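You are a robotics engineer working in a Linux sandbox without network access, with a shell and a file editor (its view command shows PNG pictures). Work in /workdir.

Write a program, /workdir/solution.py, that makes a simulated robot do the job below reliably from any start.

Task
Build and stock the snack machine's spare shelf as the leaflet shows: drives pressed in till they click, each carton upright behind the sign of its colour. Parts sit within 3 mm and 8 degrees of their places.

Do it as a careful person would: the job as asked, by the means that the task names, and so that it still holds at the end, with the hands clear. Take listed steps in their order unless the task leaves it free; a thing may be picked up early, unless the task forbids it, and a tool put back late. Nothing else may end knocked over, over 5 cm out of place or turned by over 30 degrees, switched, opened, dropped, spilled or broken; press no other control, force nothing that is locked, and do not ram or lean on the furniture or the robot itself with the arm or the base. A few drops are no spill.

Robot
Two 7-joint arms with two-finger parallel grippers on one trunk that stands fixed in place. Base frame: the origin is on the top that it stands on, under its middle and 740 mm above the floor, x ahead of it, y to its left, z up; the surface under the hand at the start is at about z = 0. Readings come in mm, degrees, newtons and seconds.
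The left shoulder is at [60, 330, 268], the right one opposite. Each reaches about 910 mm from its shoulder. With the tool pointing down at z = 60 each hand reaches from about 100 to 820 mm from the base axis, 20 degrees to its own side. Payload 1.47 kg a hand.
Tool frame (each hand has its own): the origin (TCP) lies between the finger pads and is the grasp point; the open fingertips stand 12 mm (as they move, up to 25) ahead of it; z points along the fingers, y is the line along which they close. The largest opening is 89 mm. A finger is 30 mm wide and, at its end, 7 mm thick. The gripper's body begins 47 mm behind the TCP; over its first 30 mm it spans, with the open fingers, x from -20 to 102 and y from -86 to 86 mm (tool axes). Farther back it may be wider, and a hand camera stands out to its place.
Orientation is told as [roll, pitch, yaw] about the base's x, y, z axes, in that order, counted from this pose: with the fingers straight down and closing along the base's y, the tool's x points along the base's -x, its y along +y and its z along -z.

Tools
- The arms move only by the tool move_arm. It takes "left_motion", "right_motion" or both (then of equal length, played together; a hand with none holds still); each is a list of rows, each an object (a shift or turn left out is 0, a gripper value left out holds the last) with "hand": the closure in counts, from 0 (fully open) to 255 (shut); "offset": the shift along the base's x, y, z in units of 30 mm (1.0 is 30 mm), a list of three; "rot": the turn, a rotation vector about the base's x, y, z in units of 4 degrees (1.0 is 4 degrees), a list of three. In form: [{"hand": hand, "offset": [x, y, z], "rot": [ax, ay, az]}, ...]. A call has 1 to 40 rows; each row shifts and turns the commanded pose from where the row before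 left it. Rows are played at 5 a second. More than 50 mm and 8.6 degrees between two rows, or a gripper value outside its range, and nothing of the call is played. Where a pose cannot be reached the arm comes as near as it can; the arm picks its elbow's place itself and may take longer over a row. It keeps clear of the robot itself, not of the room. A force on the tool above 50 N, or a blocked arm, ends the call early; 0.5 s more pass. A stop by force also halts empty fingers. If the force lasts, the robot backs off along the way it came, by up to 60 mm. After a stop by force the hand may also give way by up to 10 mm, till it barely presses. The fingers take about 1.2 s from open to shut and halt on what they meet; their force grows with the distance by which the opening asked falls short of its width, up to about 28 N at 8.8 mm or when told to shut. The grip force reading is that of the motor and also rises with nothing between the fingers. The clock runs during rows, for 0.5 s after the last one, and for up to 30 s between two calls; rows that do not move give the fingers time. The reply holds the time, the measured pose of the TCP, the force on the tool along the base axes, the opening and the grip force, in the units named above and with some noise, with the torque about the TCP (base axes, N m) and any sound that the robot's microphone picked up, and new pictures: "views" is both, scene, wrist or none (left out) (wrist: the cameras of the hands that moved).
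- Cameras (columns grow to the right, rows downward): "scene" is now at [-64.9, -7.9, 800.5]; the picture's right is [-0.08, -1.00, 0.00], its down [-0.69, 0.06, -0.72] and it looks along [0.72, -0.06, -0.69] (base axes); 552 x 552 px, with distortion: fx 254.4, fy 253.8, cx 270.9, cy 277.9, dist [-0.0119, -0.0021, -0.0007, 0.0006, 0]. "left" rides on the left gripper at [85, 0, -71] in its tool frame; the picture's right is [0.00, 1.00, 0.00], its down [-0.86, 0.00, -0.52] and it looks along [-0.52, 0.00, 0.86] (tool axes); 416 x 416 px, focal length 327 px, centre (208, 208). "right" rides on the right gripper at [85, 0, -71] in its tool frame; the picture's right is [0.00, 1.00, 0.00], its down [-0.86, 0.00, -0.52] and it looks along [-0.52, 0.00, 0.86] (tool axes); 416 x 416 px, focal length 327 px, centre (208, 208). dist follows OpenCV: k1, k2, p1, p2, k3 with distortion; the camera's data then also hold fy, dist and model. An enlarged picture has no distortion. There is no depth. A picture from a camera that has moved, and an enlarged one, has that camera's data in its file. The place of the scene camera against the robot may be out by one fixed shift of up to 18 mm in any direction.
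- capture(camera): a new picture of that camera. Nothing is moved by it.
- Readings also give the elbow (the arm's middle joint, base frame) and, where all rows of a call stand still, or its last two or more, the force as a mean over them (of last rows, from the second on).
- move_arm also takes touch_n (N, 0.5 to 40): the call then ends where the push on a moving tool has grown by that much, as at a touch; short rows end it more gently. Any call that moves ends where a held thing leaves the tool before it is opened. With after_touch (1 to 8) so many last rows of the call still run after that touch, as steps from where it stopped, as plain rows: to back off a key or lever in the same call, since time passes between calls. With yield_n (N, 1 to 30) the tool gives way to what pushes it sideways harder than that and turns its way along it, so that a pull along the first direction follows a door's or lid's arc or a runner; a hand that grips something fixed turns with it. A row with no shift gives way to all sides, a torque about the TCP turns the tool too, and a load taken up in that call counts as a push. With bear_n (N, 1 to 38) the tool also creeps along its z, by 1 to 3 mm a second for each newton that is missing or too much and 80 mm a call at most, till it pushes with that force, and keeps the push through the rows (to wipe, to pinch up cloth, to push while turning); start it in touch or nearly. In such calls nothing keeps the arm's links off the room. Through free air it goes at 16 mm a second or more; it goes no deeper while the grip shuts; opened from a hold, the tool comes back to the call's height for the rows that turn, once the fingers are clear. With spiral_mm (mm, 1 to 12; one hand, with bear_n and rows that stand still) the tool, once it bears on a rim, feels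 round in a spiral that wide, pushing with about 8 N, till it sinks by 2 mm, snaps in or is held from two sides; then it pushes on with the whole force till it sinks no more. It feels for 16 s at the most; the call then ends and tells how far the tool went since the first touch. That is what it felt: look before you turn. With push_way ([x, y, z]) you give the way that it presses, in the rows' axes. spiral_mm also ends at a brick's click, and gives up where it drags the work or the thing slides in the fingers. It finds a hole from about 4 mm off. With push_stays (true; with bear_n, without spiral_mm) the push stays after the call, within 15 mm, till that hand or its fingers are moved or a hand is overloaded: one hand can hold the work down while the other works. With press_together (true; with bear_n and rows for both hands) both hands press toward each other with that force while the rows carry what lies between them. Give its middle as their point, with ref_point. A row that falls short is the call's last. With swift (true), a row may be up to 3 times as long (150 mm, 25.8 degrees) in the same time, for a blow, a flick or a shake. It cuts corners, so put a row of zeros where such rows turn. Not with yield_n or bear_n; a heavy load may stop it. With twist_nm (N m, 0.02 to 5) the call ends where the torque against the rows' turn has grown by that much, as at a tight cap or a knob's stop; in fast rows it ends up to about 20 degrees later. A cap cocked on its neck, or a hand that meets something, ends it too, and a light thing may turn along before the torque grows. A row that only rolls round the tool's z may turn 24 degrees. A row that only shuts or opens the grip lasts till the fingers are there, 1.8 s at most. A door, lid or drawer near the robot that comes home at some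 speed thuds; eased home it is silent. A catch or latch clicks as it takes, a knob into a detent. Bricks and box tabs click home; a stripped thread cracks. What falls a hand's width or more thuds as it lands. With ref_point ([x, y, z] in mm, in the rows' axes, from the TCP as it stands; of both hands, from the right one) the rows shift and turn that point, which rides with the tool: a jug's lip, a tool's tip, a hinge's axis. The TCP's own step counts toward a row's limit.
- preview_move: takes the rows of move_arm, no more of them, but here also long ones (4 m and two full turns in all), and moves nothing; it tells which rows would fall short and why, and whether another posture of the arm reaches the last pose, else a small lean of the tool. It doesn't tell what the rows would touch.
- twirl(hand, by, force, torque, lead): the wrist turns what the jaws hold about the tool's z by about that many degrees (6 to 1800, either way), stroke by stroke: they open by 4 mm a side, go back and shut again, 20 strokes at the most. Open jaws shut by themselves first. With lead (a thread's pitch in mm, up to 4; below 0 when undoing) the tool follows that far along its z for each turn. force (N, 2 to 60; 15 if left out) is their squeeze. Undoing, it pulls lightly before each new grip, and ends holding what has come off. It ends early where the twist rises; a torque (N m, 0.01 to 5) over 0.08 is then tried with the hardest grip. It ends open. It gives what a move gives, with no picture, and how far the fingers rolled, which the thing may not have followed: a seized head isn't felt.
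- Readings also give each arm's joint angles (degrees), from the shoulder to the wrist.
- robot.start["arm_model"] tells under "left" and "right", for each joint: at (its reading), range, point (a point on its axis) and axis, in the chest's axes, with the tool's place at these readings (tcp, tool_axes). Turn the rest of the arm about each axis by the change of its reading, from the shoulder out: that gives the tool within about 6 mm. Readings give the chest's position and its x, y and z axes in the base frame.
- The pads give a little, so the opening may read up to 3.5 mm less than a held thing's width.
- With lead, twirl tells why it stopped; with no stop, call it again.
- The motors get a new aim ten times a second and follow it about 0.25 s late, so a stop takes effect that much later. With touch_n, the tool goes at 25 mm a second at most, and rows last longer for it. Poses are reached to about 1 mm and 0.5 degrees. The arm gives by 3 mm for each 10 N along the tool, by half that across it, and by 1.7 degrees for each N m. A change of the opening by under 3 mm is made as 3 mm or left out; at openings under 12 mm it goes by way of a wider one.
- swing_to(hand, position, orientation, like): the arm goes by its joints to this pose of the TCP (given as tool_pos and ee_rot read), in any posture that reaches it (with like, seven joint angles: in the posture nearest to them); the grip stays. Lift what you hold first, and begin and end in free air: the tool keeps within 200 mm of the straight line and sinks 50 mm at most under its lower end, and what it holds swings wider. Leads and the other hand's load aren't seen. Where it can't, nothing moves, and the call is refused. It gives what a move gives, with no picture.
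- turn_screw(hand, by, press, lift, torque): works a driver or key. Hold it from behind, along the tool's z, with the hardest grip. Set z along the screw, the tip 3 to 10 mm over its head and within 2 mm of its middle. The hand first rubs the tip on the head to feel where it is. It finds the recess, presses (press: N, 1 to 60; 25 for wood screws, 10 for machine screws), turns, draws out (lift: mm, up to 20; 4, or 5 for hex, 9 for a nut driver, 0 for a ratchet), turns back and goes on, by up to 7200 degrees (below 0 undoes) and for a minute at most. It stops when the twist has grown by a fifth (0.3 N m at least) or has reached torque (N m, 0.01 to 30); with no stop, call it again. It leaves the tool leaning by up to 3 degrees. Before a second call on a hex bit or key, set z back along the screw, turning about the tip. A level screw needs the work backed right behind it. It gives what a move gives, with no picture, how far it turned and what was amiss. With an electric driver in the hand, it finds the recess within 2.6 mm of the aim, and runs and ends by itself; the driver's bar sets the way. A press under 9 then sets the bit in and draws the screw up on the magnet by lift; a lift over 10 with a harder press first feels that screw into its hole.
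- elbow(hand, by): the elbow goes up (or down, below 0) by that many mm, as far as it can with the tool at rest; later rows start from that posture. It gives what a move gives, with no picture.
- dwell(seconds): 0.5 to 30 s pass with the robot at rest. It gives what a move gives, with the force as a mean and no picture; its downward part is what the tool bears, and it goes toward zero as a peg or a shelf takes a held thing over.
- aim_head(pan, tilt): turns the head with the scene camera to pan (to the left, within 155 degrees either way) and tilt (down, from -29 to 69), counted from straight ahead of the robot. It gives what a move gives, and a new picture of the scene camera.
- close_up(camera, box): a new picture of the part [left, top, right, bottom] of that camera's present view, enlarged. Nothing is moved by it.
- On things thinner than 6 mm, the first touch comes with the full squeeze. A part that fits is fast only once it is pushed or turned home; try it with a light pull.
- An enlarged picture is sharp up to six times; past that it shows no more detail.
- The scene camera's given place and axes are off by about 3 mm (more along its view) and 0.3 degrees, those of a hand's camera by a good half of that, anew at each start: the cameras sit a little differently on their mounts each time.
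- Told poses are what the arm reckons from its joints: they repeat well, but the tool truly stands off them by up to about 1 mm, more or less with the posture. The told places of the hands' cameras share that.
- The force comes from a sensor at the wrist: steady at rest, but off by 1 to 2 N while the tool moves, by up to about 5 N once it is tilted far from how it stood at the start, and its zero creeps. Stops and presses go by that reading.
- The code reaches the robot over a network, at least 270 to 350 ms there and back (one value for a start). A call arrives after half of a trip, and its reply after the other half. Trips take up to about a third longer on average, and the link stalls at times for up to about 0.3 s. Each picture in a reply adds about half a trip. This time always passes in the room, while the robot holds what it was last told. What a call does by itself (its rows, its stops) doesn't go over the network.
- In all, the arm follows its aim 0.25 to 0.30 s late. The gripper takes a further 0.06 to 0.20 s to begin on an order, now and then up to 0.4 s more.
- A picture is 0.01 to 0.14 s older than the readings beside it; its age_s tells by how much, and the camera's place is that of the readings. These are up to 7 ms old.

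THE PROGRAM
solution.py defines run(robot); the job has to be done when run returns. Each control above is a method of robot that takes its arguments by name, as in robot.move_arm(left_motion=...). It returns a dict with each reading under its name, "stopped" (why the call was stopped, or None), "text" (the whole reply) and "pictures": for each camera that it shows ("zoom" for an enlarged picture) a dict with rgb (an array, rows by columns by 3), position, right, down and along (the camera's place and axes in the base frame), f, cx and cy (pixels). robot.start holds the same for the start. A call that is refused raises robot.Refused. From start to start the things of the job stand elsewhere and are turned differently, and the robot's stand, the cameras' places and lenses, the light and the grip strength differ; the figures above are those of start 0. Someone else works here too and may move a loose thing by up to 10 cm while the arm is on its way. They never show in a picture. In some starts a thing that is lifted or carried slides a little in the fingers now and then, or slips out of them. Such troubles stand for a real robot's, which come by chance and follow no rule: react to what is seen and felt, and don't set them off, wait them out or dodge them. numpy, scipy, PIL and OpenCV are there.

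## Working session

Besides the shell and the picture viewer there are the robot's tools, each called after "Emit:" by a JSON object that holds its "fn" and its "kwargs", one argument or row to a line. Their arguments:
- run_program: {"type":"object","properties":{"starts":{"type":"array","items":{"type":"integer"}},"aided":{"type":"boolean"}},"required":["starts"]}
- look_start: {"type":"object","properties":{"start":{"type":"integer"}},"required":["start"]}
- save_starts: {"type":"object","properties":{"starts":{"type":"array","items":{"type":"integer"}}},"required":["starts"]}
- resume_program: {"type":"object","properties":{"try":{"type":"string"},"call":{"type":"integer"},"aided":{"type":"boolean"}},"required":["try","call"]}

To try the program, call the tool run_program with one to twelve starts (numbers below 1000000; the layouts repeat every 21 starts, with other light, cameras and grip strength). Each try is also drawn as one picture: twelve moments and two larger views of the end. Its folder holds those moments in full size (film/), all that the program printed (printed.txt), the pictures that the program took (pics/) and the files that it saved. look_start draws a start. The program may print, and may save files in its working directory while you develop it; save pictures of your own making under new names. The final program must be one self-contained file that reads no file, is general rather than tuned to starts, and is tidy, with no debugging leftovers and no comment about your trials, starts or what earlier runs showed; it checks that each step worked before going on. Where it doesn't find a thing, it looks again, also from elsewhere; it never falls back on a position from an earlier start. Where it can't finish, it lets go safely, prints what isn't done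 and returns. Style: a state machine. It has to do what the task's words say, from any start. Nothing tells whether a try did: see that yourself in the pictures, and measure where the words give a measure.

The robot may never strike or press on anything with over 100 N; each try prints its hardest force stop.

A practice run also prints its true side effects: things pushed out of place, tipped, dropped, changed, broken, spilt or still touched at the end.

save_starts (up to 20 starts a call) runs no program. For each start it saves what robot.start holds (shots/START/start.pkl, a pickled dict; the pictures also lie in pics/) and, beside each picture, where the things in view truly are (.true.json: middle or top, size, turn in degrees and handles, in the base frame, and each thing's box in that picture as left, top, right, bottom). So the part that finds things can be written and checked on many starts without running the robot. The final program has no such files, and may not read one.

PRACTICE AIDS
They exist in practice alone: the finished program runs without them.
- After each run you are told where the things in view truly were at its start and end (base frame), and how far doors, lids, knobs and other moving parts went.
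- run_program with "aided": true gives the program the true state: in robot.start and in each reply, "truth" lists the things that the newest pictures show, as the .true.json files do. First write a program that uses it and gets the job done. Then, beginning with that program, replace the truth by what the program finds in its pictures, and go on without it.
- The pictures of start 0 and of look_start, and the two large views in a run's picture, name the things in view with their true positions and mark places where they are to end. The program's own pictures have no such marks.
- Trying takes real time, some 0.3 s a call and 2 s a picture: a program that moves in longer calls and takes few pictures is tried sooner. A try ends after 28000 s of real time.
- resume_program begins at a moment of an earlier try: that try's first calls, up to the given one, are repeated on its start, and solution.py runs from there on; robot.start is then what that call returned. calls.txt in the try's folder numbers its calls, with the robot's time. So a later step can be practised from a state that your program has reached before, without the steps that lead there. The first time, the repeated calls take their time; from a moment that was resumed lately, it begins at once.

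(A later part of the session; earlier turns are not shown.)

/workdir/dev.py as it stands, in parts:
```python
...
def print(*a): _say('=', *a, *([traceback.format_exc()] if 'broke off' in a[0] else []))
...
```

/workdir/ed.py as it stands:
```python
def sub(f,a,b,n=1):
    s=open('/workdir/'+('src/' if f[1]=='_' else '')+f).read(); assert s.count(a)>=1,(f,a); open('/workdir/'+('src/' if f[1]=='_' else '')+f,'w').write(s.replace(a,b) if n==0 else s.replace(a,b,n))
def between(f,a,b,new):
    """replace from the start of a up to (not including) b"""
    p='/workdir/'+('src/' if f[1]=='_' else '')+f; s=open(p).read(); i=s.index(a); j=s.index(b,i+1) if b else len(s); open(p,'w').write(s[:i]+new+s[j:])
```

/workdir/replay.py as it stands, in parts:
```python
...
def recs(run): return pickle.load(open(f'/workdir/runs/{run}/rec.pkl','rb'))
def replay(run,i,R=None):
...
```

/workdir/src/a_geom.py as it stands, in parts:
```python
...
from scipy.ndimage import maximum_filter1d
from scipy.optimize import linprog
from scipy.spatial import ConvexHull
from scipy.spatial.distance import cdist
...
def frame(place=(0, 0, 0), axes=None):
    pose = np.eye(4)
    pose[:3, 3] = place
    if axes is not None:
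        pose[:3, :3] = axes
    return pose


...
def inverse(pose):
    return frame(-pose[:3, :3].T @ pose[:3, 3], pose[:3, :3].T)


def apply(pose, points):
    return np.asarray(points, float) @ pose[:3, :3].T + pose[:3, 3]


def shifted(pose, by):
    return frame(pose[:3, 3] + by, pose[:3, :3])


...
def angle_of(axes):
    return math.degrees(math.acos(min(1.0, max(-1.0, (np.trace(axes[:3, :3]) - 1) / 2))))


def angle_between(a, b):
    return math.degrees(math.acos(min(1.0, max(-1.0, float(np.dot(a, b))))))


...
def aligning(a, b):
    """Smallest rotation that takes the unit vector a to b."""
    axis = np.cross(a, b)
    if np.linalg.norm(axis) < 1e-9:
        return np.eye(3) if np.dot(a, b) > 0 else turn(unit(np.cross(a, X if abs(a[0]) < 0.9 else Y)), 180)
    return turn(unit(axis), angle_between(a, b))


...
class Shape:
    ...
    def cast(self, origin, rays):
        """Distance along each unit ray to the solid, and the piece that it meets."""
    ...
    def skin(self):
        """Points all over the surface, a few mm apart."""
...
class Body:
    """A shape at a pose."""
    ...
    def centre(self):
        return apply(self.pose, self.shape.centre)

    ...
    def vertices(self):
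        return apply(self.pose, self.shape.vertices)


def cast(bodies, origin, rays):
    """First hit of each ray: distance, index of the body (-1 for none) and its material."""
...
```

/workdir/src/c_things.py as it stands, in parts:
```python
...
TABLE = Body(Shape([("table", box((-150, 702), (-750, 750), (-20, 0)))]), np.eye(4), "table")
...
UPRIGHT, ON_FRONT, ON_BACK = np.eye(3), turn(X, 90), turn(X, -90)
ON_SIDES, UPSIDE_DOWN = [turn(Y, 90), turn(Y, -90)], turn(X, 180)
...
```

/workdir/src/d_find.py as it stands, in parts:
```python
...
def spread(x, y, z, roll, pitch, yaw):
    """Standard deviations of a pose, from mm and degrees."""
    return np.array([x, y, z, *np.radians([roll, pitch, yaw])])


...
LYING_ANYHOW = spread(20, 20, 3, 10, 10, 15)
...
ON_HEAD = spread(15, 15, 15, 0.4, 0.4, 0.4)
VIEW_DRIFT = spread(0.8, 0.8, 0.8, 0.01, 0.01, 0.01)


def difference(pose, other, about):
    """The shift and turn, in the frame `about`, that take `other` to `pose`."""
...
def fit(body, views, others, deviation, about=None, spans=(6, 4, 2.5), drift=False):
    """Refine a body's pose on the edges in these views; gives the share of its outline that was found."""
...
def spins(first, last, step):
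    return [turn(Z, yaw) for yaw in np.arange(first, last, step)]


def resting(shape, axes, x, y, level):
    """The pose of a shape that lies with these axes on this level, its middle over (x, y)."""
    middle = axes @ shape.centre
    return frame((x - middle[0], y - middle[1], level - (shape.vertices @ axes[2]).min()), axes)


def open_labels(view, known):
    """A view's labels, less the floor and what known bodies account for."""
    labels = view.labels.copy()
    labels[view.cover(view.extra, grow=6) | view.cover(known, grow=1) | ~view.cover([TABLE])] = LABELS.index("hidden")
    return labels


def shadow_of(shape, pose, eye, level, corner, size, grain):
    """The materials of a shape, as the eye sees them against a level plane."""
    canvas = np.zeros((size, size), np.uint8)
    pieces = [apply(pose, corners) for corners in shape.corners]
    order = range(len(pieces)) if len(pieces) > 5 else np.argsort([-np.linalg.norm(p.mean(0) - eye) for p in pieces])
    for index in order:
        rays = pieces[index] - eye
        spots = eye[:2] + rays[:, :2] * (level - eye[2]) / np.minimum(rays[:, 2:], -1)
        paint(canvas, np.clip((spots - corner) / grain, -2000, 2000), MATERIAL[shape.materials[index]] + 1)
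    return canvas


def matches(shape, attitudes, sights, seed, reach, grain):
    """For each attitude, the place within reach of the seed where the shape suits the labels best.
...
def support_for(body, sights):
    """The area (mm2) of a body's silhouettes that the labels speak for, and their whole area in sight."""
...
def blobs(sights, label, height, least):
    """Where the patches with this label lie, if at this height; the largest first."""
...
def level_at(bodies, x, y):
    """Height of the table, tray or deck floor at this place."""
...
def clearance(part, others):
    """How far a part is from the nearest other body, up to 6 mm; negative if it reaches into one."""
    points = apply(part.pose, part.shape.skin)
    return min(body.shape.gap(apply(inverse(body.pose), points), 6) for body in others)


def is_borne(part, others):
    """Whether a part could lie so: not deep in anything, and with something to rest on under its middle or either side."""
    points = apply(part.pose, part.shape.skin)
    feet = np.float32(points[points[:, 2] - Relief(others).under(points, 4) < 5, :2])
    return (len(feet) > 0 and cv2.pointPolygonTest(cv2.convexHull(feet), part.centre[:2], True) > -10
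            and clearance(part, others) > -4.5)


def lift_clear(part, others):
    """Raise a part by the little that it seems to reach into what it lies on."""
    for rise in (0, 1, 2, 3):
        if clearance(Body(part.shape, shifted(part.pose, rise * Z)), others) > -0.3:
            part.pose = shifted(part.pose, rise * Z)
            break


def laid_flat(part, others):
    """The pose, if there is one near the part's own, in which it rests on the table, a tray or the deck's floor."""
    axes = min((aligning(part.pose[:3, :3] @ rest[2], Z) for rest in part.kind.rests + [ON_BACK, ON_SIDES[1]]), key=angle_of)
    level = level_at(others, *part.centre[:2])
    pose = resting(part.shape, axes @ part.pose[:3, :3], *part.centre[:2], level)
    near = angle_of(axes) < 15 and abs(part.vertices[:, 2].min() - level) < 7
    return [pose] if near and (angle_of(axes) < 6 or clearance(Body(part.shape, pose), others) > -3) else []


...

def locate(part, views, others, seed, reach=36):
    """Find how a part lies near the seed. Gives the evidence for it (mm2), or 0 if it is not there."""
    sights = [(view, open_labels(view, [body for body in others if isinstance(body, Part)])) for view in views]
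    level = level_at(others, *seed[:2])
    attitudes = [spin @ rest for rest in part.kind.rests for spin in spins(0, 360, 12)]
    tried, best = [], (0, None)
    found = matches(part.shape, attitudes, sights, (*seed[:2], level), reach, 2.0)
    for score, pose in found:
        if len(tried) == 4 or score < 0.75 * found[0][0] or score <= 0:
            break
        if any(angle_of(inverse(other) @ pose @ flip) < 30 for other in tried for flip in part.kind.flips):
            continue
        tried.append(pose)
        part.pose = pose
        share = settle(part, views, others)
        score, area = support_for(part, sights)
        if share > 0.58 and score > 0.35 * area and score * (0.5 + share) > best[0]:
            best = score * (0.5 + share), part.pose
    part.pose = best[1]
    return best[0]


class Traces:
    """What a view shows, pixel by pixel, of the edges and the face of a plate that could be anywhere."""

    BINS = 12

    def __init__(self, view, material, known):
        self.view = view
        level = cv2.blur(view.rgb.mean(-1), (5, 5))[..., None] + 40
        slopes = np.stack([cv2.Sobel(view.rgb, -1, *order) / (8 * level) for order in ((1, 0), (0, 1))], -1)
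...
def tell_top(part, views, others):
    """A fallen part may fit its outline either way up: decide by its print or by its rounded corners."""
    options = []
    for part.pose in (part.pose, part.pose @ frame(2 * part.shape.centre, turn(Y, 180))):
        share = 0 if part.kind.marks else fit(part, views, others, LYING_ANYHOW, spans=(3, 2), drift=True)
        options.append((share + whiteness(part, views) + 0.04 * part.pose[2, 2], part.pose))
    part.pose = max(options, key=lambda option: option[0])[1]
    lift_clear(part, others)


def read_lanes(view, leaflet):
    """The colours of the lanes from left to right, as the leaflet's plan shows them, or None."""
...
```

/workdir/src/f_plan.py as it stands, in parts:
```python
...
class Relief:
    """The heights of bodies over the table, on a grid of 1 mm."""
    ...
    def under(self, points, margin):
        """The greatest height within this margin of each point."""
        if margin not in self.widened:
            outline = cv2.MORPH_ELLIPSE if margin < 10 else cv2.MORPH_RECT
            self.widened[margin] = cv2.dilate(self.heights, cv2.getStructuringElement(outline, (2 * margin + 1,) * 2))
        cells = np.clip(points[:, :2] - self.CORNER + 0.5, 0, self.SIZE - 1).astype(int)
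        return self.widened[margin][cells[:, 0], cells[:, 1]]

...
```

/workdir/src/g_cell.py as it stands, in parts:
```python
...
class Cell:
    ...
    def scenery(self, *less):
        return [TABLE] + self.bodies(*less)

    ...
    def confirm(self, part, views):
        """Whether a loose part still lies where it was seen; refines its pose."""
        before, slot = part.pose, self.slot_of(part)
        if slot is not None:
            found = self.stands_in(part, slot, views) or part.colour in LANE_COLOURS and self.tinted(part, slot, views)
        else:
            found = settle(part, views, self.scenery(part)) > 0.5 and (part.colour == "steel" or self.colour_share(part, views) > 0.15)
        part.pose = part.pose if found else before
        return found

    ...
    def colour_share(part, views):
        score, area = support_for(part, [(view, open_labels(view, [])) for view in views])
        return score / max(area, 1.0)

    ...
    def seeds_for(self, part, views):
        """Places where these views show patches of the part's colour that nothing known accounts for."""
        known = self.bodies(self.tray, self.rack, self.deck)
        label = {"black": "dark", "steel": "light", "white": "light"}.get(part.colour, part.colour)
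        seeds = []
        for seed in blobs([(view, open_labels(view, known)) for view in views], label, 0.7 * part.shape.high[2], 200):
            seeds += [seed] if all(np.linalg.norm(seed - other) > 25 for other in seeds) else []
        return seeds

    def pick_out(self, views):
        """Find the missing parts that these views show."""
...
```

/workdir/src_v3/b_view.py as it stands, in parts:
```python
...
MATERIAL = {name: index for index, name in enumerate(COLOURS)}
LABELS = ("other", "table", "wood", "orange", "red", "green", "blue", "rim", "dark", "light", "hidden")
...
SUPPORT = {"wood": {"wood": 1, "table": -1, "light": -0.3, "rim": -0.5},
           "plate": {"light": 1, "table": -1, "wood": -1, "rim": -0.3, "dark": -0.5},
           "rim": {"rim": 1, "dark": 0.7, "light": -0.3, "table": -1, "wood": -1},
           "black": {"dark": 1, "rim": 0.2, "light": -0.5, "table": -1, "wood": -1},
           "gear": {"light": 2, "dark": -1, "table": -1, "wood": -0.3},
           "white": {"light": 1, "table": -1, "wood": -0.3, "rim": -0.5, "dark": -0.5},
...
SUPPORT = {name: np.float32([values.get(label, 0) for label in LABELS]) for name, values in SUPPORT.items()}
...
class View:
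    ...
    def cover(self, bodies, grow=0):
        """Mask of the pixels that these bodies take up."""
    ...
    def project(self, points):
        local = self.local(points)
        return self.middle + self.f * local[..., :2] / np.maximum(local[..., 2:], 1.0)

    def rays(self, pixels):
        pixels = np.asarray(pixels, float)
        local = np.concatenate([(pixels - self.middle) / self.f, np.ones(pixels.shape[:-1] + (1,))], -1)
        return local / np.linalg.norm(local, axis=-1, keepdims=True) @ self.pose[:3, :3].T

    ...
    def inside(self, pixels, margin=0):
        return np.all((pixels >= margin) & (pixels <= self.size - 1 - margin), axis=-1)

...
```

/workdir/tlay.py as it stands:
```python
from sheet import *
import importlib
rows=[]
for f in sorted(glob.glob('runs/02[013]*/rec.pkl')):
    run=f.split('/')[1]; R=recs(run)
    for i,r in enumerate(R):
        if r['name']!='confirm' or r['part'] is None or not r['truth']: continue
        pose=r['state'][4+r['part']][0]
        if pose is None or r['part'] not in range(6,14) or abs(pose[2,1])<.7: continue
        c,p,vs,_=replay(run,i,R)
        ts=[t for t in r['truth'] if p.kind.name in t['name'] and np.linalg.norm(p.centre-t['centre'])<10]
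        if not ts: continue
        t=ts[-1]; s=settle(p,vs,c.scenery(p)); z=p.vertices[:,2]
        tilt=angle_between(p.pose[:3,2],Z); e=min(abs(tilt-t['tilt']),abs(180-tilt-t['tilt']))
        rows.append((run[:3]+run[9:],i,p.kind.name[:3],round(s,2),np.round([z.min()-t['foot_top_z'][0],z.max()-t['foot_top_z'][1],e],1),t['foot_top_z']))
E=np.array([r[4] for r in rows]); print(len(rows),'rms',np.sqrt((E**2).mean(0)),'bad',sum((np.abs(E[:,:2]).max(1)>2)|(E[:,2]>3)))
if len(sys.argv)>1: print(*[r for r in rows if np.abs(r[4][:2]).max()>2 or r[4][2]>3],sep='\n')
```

View /tmp/s.png

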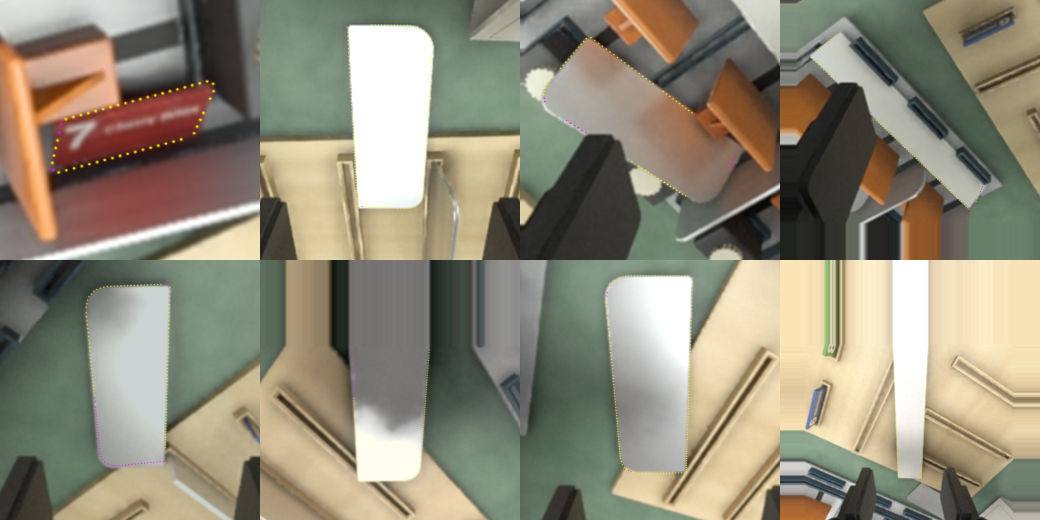

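```bash
cd /workdir && python - <<'E'
from ed import *
sub('a_geom.py','from scipy.optimize import linprog\n','')
between('d_find.py','def laid_flat(part, others):','def locate(part','''def laid_level(part, others):
    """The pose, if there is one near the part's own, in which it would rest level on what is under it."""
    shape = part.shape
    axes = min((aligning(part.pose[:3, :3] @ rest[2], Z) for rest in part.kind.rests + [ON_BACK, ON_SIDES[1]]), key=angle_of)
    pose = resting(shape, axes @ part.pose[:3, :3], *part.centre[:2], 0)
    level = level_at(others, *part.centre[:2])
    if part.kind.thin and abs(pose[2, 1]) > 0.9:
        points = apply(pose, np.clip(shape.skin, shape.low + (4, 0, 4), shape.high - (4, 0, 4)))
        heights = Relief(others).under(points, 1)
        level = heights.max()
        if not surround(points[heights > level - 0.7], part.centre, 0):
            return None
    pose = shifted(pose, level * Z)
    near = angle_of(axes) < 15 and abs(part.vertices[:, 2].min() - level) < 7
    return pose if near and (angle_of(axes) < 6 or clearance(Body(shape, pose), others) > -3) else None


def settle(part, views, others):
    """Fit a loose part; if it comes out nearly level on its support, lay it level. Gives the share of outline found."""
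    share = fit(part, views, others, LYING_ANYHOW, spans=(7, 5, 3, 2), drift=True)
    free, level = part.pose, laid_level(part, others)
    if level is not None:
        part.pose = level
        level_share = fit(part, views, others, spread(20, 20, 0.5, 0.01, 0.01, 10), spans=(3, 2), drift=True)
        if level_share > share - (0.2 if part.kind.thin else 0.08 if angle_of(inverse(free) @ level) < 6 else 0.02):
            part.pose = shifted(part.pose, Z * (apply(level, part.shape.centre) - part.centre))
            return level_share
        part.pose = free
    lift_clear(part, others)
    return share


''')
between('d_find.py','def is_borne(part, others):','def lift_clear(','''def surround(feet, middle, slack):
    """Whether these points of support lie round a middle, or within this slack of that."""
    return len(feet) > 0 and cv2.pointPolygonTest(cv2.convexHull(np.float32(feet[:, :2])), middle[:2], True) > -slack


def is_borne(part, others):
    """Whether a part could lie so: not deep in anything, and with something to rest on under its middle or either side."""
    points = apply(part.pose, part.shape.skin)
    feet = points[points[:, 2] - Relief(others).under(points, 4) < 5]
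    return surround(feet, part.centre, 10) and clearance(part, others) > -4.5


''')
sub('d_find.py','''    part.pose = max(options, key=lambda option: option[0])[1]
    lift_clear(part, others)
''','''    part.pose = max(options, key=lambda option: option[0])[1]
    if abs(part.pose[2, 1]) > 0.9:
        settle(part, views, others)
    lift_clear(part, others)
''')
E
python tlay.py 1
```

```text
76 rms [1.  1.1 1.6] bad 16
('02021', 156, 'sig', 0.99, array([-1.8, -2.5,  2.2]), [7.0, 26.0])
('02026', 124, 'gua', 0.99, array([2. , 0.8, 3.2]), [0.0, 80.0])
('02033', 118, 'div', 0.98, array([-0.2,  2.2,  3.6]), [0.0, 17.0])
('02033', 123, 'div', 0.99, array([1.3, 2.5, 3.8]), [0.0, 17.0])
('02033', 124, 'div', 1.0, array([1.5, 2.8, 4. ]), [0.0, 17.0])
('02033', 213, 'div', 0.99, array([ 0.8, -1.1,  4.4]), [7.0, 62.0])
('02033', 215, 'div', 1.0, array([ 0.9, -1.2,  5. ]), [7.0, 62.0])
('02036', 108, 'div', 0.99, array([3. , 0.3, 2.6]), [-1.0, 20.0])
('02148', 71, 'div', 0.99, array([1.5, 2.2, 1.5]), [-1.0, 28.0])
('02150', 124, 'gua', 0.93, array([ 1. , -2.2,  1. ]), [15.0, 22.0])
('02153', 75, 'div', 1.0, array([-5.2,  1. ,  0.2]), [8.0, 22.0])
('02153', 76, 'div', 1.0, array([0.6, 2.2, 0.4]), [8.0, 22.0])
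('02153', 77, 'div', 0.99, array([0.4, 2.4, 0.2]), [8.0, 22.0])
('02366', 85, 'div', 0.97, array([3. , 2.4, 3.4]), [0.0, 15.0])
('02366', 116, 'div', 0.96, array([ 0.8, -2.1,  3.3]), [-1.0, 17.0])
('02372', 89, 'div', 0.97, array([-2.4,  1.5,  3.2]), [16.0, 22.0])
```

```bash
cd /workdir && python - <<'E'
from ed import *
between('d_find.py','def open_labels(view, known):','def shadow_of(','''def open_labels(view, known, colour=None):
    """A view's labels, less the floor and what known bodies account for; a part of this colour may lie over those."""
    labels, covered = view.labels.copy(), view.cover(known, grow=1)
    if colour in LABELS:
        covered &= (labels != LABELS.index(colour)) | view.cover([body for body in known if colour in body.shape.materials], grow=1)
    labels[view.cover(view.extra, grow=6) | covered | ~view.cover([TABLE])] = LABELS.index("hidden")
    return labels


''')
between('d_find.py','def locate(part, views, others, seed, reach=36):','class Traces:','''def carve(part, sights, others, points):
    """For each point in space, how much the views speak for or against the part being there."""
    votes = np.zeros(len(points), np.float32)
    for view, labels in sights:
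        patches = np.uint8(SUPPORT[part.colour][labels] > 0.9)
        cv2.drawContours(patches, cv2.findContours(patches, cv2.RETR_EXTERNAL, cv2.CHAIN_APPROX_SIMPLE)[0], -1, 1, -1)
        pixels = view.project(points)
        column, row = np.clip(pixels + 0.5, 0, view.size - 1).astype(int).T
        cells, cell = np.unique(row // 3 * 1000 + column // 3, return_inverse=True)
        reach, _, material = cast(others + view.extra, view.origin, view.rays(np.column_stack(divmod(cells, 1000)[::-1]) * 3 + 1))
        exposed = (np.linalg.norm(points - view.origin, axis=1) < reach[cell]) & (material[cell] != MATERIAL[part.colour])
        votes += np.where(patches[row, column], 1, -1.0 * exposed) * view.inside(pixels)
    return np.where(points[:, 2] < Relief(others).under(points, 0) - 4, -1, votes / len(sights))


def tumbles(part, sights, others, seed):
    """Poses at any height and slant near the seed in which the part fills the space that shows its colour, best first."""
    shape, grain = part.shape, 3
    margin = math.ceil(shape.radius / grain) + 1
    cells = np.arange(-margin - 16, margin + 17)
    grid = np.stack(np.meshgrid(cells, cells, cells, indexing="ij"), -1).reshape(-1, 3)
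    votes = carve(part, sights, others, grid * grain + (*seed[:2], 55.0))
    strides = len(cells) ** np.arange(2, -1, -1)
    spots = np.flatnonzero(np.all((np.abs(grid) <= 16) & (grid % 2 == 0), axis=1))
    spots = spots[np.argsort(-votes[spots[:, None] + np.int32(BALL * shape.radius * 0.6 / grain) @ strides].sum(1))[:200]]
    points = shape.skin[::len(shape.skin) // 70] - shape.centre
    offsets = np.int32(np.round(points @ ATTITUDES.transpose(0, 2, 1) / grain)) @ strides
    scores = np.array([votes[spot + offsets].mean(1) for spot in spots])
    return [(scores[:, index].max(), frame(grid[spots[scores[:, index].argmax()]] * grain + (*seed[:2], 55) - axes @ shape.centre, axes))
            for index in np.argsort(-scores.max(0))[:150] for axes in [ATTITUDES[index]]]


def distinct(part, found, count):
    """The best few of these scored poses, but for those that are much like a better one."""
    chosen = []
    for score, pose in found:
        if len(chosen) < count and score > max(0, 0.75 * found[0][0]) and all(
                angle_of(inverse(other) @ pose @ flip) > 30 for other in chosen for flip in part.kind.flips):
            chosen.append(pose)
    return chosen


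def locate(part, views, others, seed):
    """Find how a part lies near the seed. Gives the evidence for it (mm2), or 0 if it is not there."""
    sights = [(view, open_labels(view, [body for body in others if isinstance(body, Part)], part.colour)) for view in views]
    attitudes = [spin @ rest for rest in part.kind.rests for spin in spins(0, 360, 12)]
    guesses = distinct(part, matches(part.shape, attitudes, sights, (*seed[:2], level_at(others, *seed[:2])), 36, 2.0), 4)
    best = (0, 0, None)
    for tumbled in (False, True):
        for part.pose in distinct(part, tumbles(part, sights, others, seed), 6) if tumbled else guesses:
            share = settle(part, views, others)
            score, area = support_for(part, sights)
            if share > 0.58 and score > 0.35 * area and score * (0.5 + share) > best[0] and is_borne(part, others):
                best = score * (0.5 + share), share, part.pose
        if best[1] > 0.9 or len(views) < 2:
            break
    part.pose = best[2]
    return best[0]


''')
sub('d_find.py','''VIEW_DRIFT = spread(0.8, 0.8, 0.8, 0.01, 0.01, 0.01)
''','''VIEW_DRIFT = spread(0.8, 0.8, 0.8, 0.01, 0.01, 0.01)
ATTITUDES = Rotation.random(5000, 0).as_matrix()
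BALL = np.vstack([ATTITUDES[:40, 0], ATTITUDES[:20, 1] / 2])
''')
sub('g_cell.py','blobs([(view, open_labels(view, known)) for view in views]','blobs([(view, open_labels(view, known, part.colour)) for view in views]')
sub('g_cell.py','''            found = settle(part, views, self.scenery(part)) > 0.5 and (part.colour == "steel" or self.colour_share(part, views) > 0.15)
''','''            found = (settle(part, views, self.scenery(part)) > 0.5 and clearance(part, self.scenery(part)) > -7
                     and (part.colour == "steel" or self.colour_share(part, views) > 0.15))
''')
E
cat > tsol.py <<'E'
from sheet import *
# every refresh in which a solid part was missing and truly in view
n=bad=0; t0=time.time()
for f in sorted(glob.glob(f'runs/{sys.argv[1]}*/rec.pkl')):
    run=f.split('/')[1]; R=recs(run); seen=collections.Counter(); out=[]
    for i,r in enumerate(R):
        if r['name']!='refresh' or (i<3)!=(len(sys.argv)>2): continue
        miss=[k for k in (0,1,2,3,4,5,14,15,16) if r['state'][4+k][0] is None]
        if not miss or i==0: continue
        key=tuple(miss); seen[key]+=1
        if seen[key]>3 or not r['views']: continue
        c,_,vs,_=replay(run,i,R)
        for p in c.parts:
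            if p.pose is None and p.kind.thin: p.pose=frame((0,0,-500))
        t=time.time(); c.pick_out(vs); t=time.time()-t
        for k in miss:
            p=c.parts[k]; ts=[x for x in r['truth'] if p.kind.name in x['name'] and (p.kind.name!='carton' or p.colour in x['name'])]
            if p.pose is None:
                known=[q.centre for q in c.parts if q.pose is not None]
                free=[x for x in ts if all(np.linalg.norm(q-x['centre'])>9 for q in known) and sum(v.inside(v.project(np.array(x['centre'])),30) for v in vs)>1]
                out.append(f'r{i} {p.name[-6:]} MISS' if free else '-'); continue
            e=min([np.linalg.norm(p.centre-x['centre']) for x in ts],default=-1); x=min(ts,key=lambda x:np.linalg.norm(p.centre-x['centre'])) if ts else None
            out.append('.' if 0<=e<4.5 and abs(angle_between(p.pose[:3,2],Z)-x['tilt'])<6 else f"r{i} {p.name[-6:]} e{e:.0f} t{angle_between(p.pose[:3,2],Z):.0f}/{x and x['tilt']} {p.centre}")
    print(run[:3]+run[9:],' '.join(out),flush=True)
print('%.0f s'%(time.time()-t0))
E
python tsol.py 023
```

```text
02363 . r8 drive e99 t0/90 [590.1 235.   27.5] r8 drive e183 t0/90 [590.1 320.2  27.5] . . . . . r8 carton e13 t14/0 [383.1 324.6  51.8] - . . . .
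02364 . r9 drive e187 t90/0 [605.7 436.1  23. ] r9 drive e85 t0/0 [589.7 335.3  27.5] . . . . . r9 carton e8 t8/0 [388.2 422.2  53.5] r13 drive e204 t0/0 [492.1  70.5  25.5] . r142 carton MISS r143 carton MISS r158 carton MISS
02365 . r9 drive e85 t0/0 [590.7 235.1  27.5] r9 drive e170 t0/0 [590.7 320.3  27.5] . . . . . . .
02366 . r8 drive e170 t0/0 [590.6 320.4  27.5] r8 drive e85 t0/0 [590.7 235.1  27.5] . . . . . . . .
02367 r9 drive e154 t0/90 [589.9 321.   27.5] . r9 drive e59 t90/90 [599.4 225.7  23. ] . . . . . r9 carton e10 t12/0 [386.2 323.9  53.5] r11 drive e154 t0/90 [590.4 320.8  27.5] r18 drive e156 t0/90 [510.  295.   27.5] r43 drive e258 t90/0 [597.3 222.2  23. ]
02371 r9 drive e69 t0/90 [590.1 284.6  27.5] . r9 drive e165 t90/90 [576.8 382.1  23. ] . . . . . . . .
02372 . r9 drive e91 t90/90 [606.6 231.6  23. ] r9 drive e180 t0/90 [590.4 320.8  27.5] . . . . . r9 carton e14 t18/0 [382.4 325.1  55.1] . . . . r165 carton MISS r166 carton MISS r167 carton MISS r193 drive MISS r193 carton MISS r194 drive MISS r194 carton MISS r195 drive MISS r195 carton MISS r196 drive MISS -
02378 . r9 drive e84 t0/0 [589.3 434.2  27.5] r9 drive e157 t90/0 [590.3 506.9  23. ] . . . . . . r25 drive e267 t90/0 [590.9 508.1  23. ] . - . r152 carton e4 t52/62 [419.5 216.7  59. ] - r214 carton MISS - r215 carton MISS - r216 carton e9 t26/62 [419.5 211.3  67.9] r218 drive e198 t180/0 [432.  110.6  25.5] - -
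277 s
```

```bash
cd /workdir; ls; wc -l src/*.py; cat mk.sh; cat tsol.py
```

```text
base.py
cal.pkl
cases013.pkl
d1.txt
d2.txt
data.py
dev.py
drops.py
dry.py
dry2.py
dump.py
e1.py
e2.py
e3.py
e4.py
ed.py
ev.py
exp1.py
fake.py
lg.sh
lib.py
m1.py
m2.py
m3.py
m4.py
metro.py
mk.sh
mkcases.py
mkresume.py
mont.py
mount0.npy
mount0r.npy
pics
pk.py
prof
rect.py
replay.py
runs
sheet.py
shots
sim.py
skims.py
slips.py
solution.py
src
src_v1
src_v2
src_v3
start0
t1.py
t10.py
t11.py
t12.py
t13.py
t14.py
t15.py
t16.py
t17.py
t18.py
t19.py
t2.py
t3.py
t4.py
t4b.py
t5.py
t6.py
t7.py
t8.py
t9.py
tcase.py
tconf.py
tik.py
tlay.py
tneg.py
tplan.py
tplate.py
tsol.py
tsolid.py
ttop.py
v
worlds.pkl
   219 src/a_geom.py
   228 src/b_view.py
   191 src/c_things.py
   460 src/d_find.py
   279 src/e_arm.py
   367 src/f_plan.py
   405 src/g_cell.py
   425 src/h_job.py
  2574 total
#!/bin/bash
cat src/*.py $1 > solution.py
from sheet import *
# every refresh in which a solid part was missing and truly in view
n=bad=0; t0=time.time()
for f in sorted(glob.glob(f'runs/{sys.argv[1]}*/rec.pkl')):
    run=f.split('/')[1]; R=recs(run); seen=collections.Counter(); out=[]
    for i,r in enumerate(R):
        if r['name']!='refresh' or (i<3)!=(len(sys.argv)>2): continue
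        miss=[k for k in (0,1,2,3,4,5,14,15,16) if r['state'][4+k][0] is None]
        if not miss or i==0: continue
        key=tuple(miss); seen[key]+=1
        if seen[key]>3 or not r['views']: continue
        c,_,vs,_=replay(run,i,R)
        for p in c.parts:
            if p.pose is None and p.kind.thin: p.pose=frame((0,0,-500))
        t=time.time(); c.pick_out(vs); t=time.time()-t
        for k in miss:
            p=c.parts[k]; ts=[x for x in r['truth'] if p.kind.name in x['name'] and (p.kind.name!='carton' or p.colour in x['name'])]
            if p.pose is None:
                known=[q.centre for q in c.parts if q.pose is not None]
                free=[x for x in ts if all(np.linalg.norm(q-x['centre'])>9 for q in known) and sum(v.inside(v.project(np.array(x['centre'])),30) for v in vs)>1]
                out.append(f'r{i} {p.name[-6:]} MISS' if free else '-'); continue
            e=min([np.linalg.norm(p.centre-x['centre']) for x in ts],default=-1); x=min(ts,key=lambda x:np.linalg.norm(p.centre-x['centre'])) if ts else None
            out.append('.' if 0<=e<4.5 and abs(angle_between(p.pose[:3,2],Z)-x['tilt'])<6 else f"r{i} {p.name[-6:]} e{e:.0f} t{angle_between(p.pose[:3,2],Z):.0f}/{x and x['tilt']} {p.centre}")
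    print(run[:3]+run[9:],' '.join(out),flush=True)
print('%.0f s'%(time.time()-t0))
```

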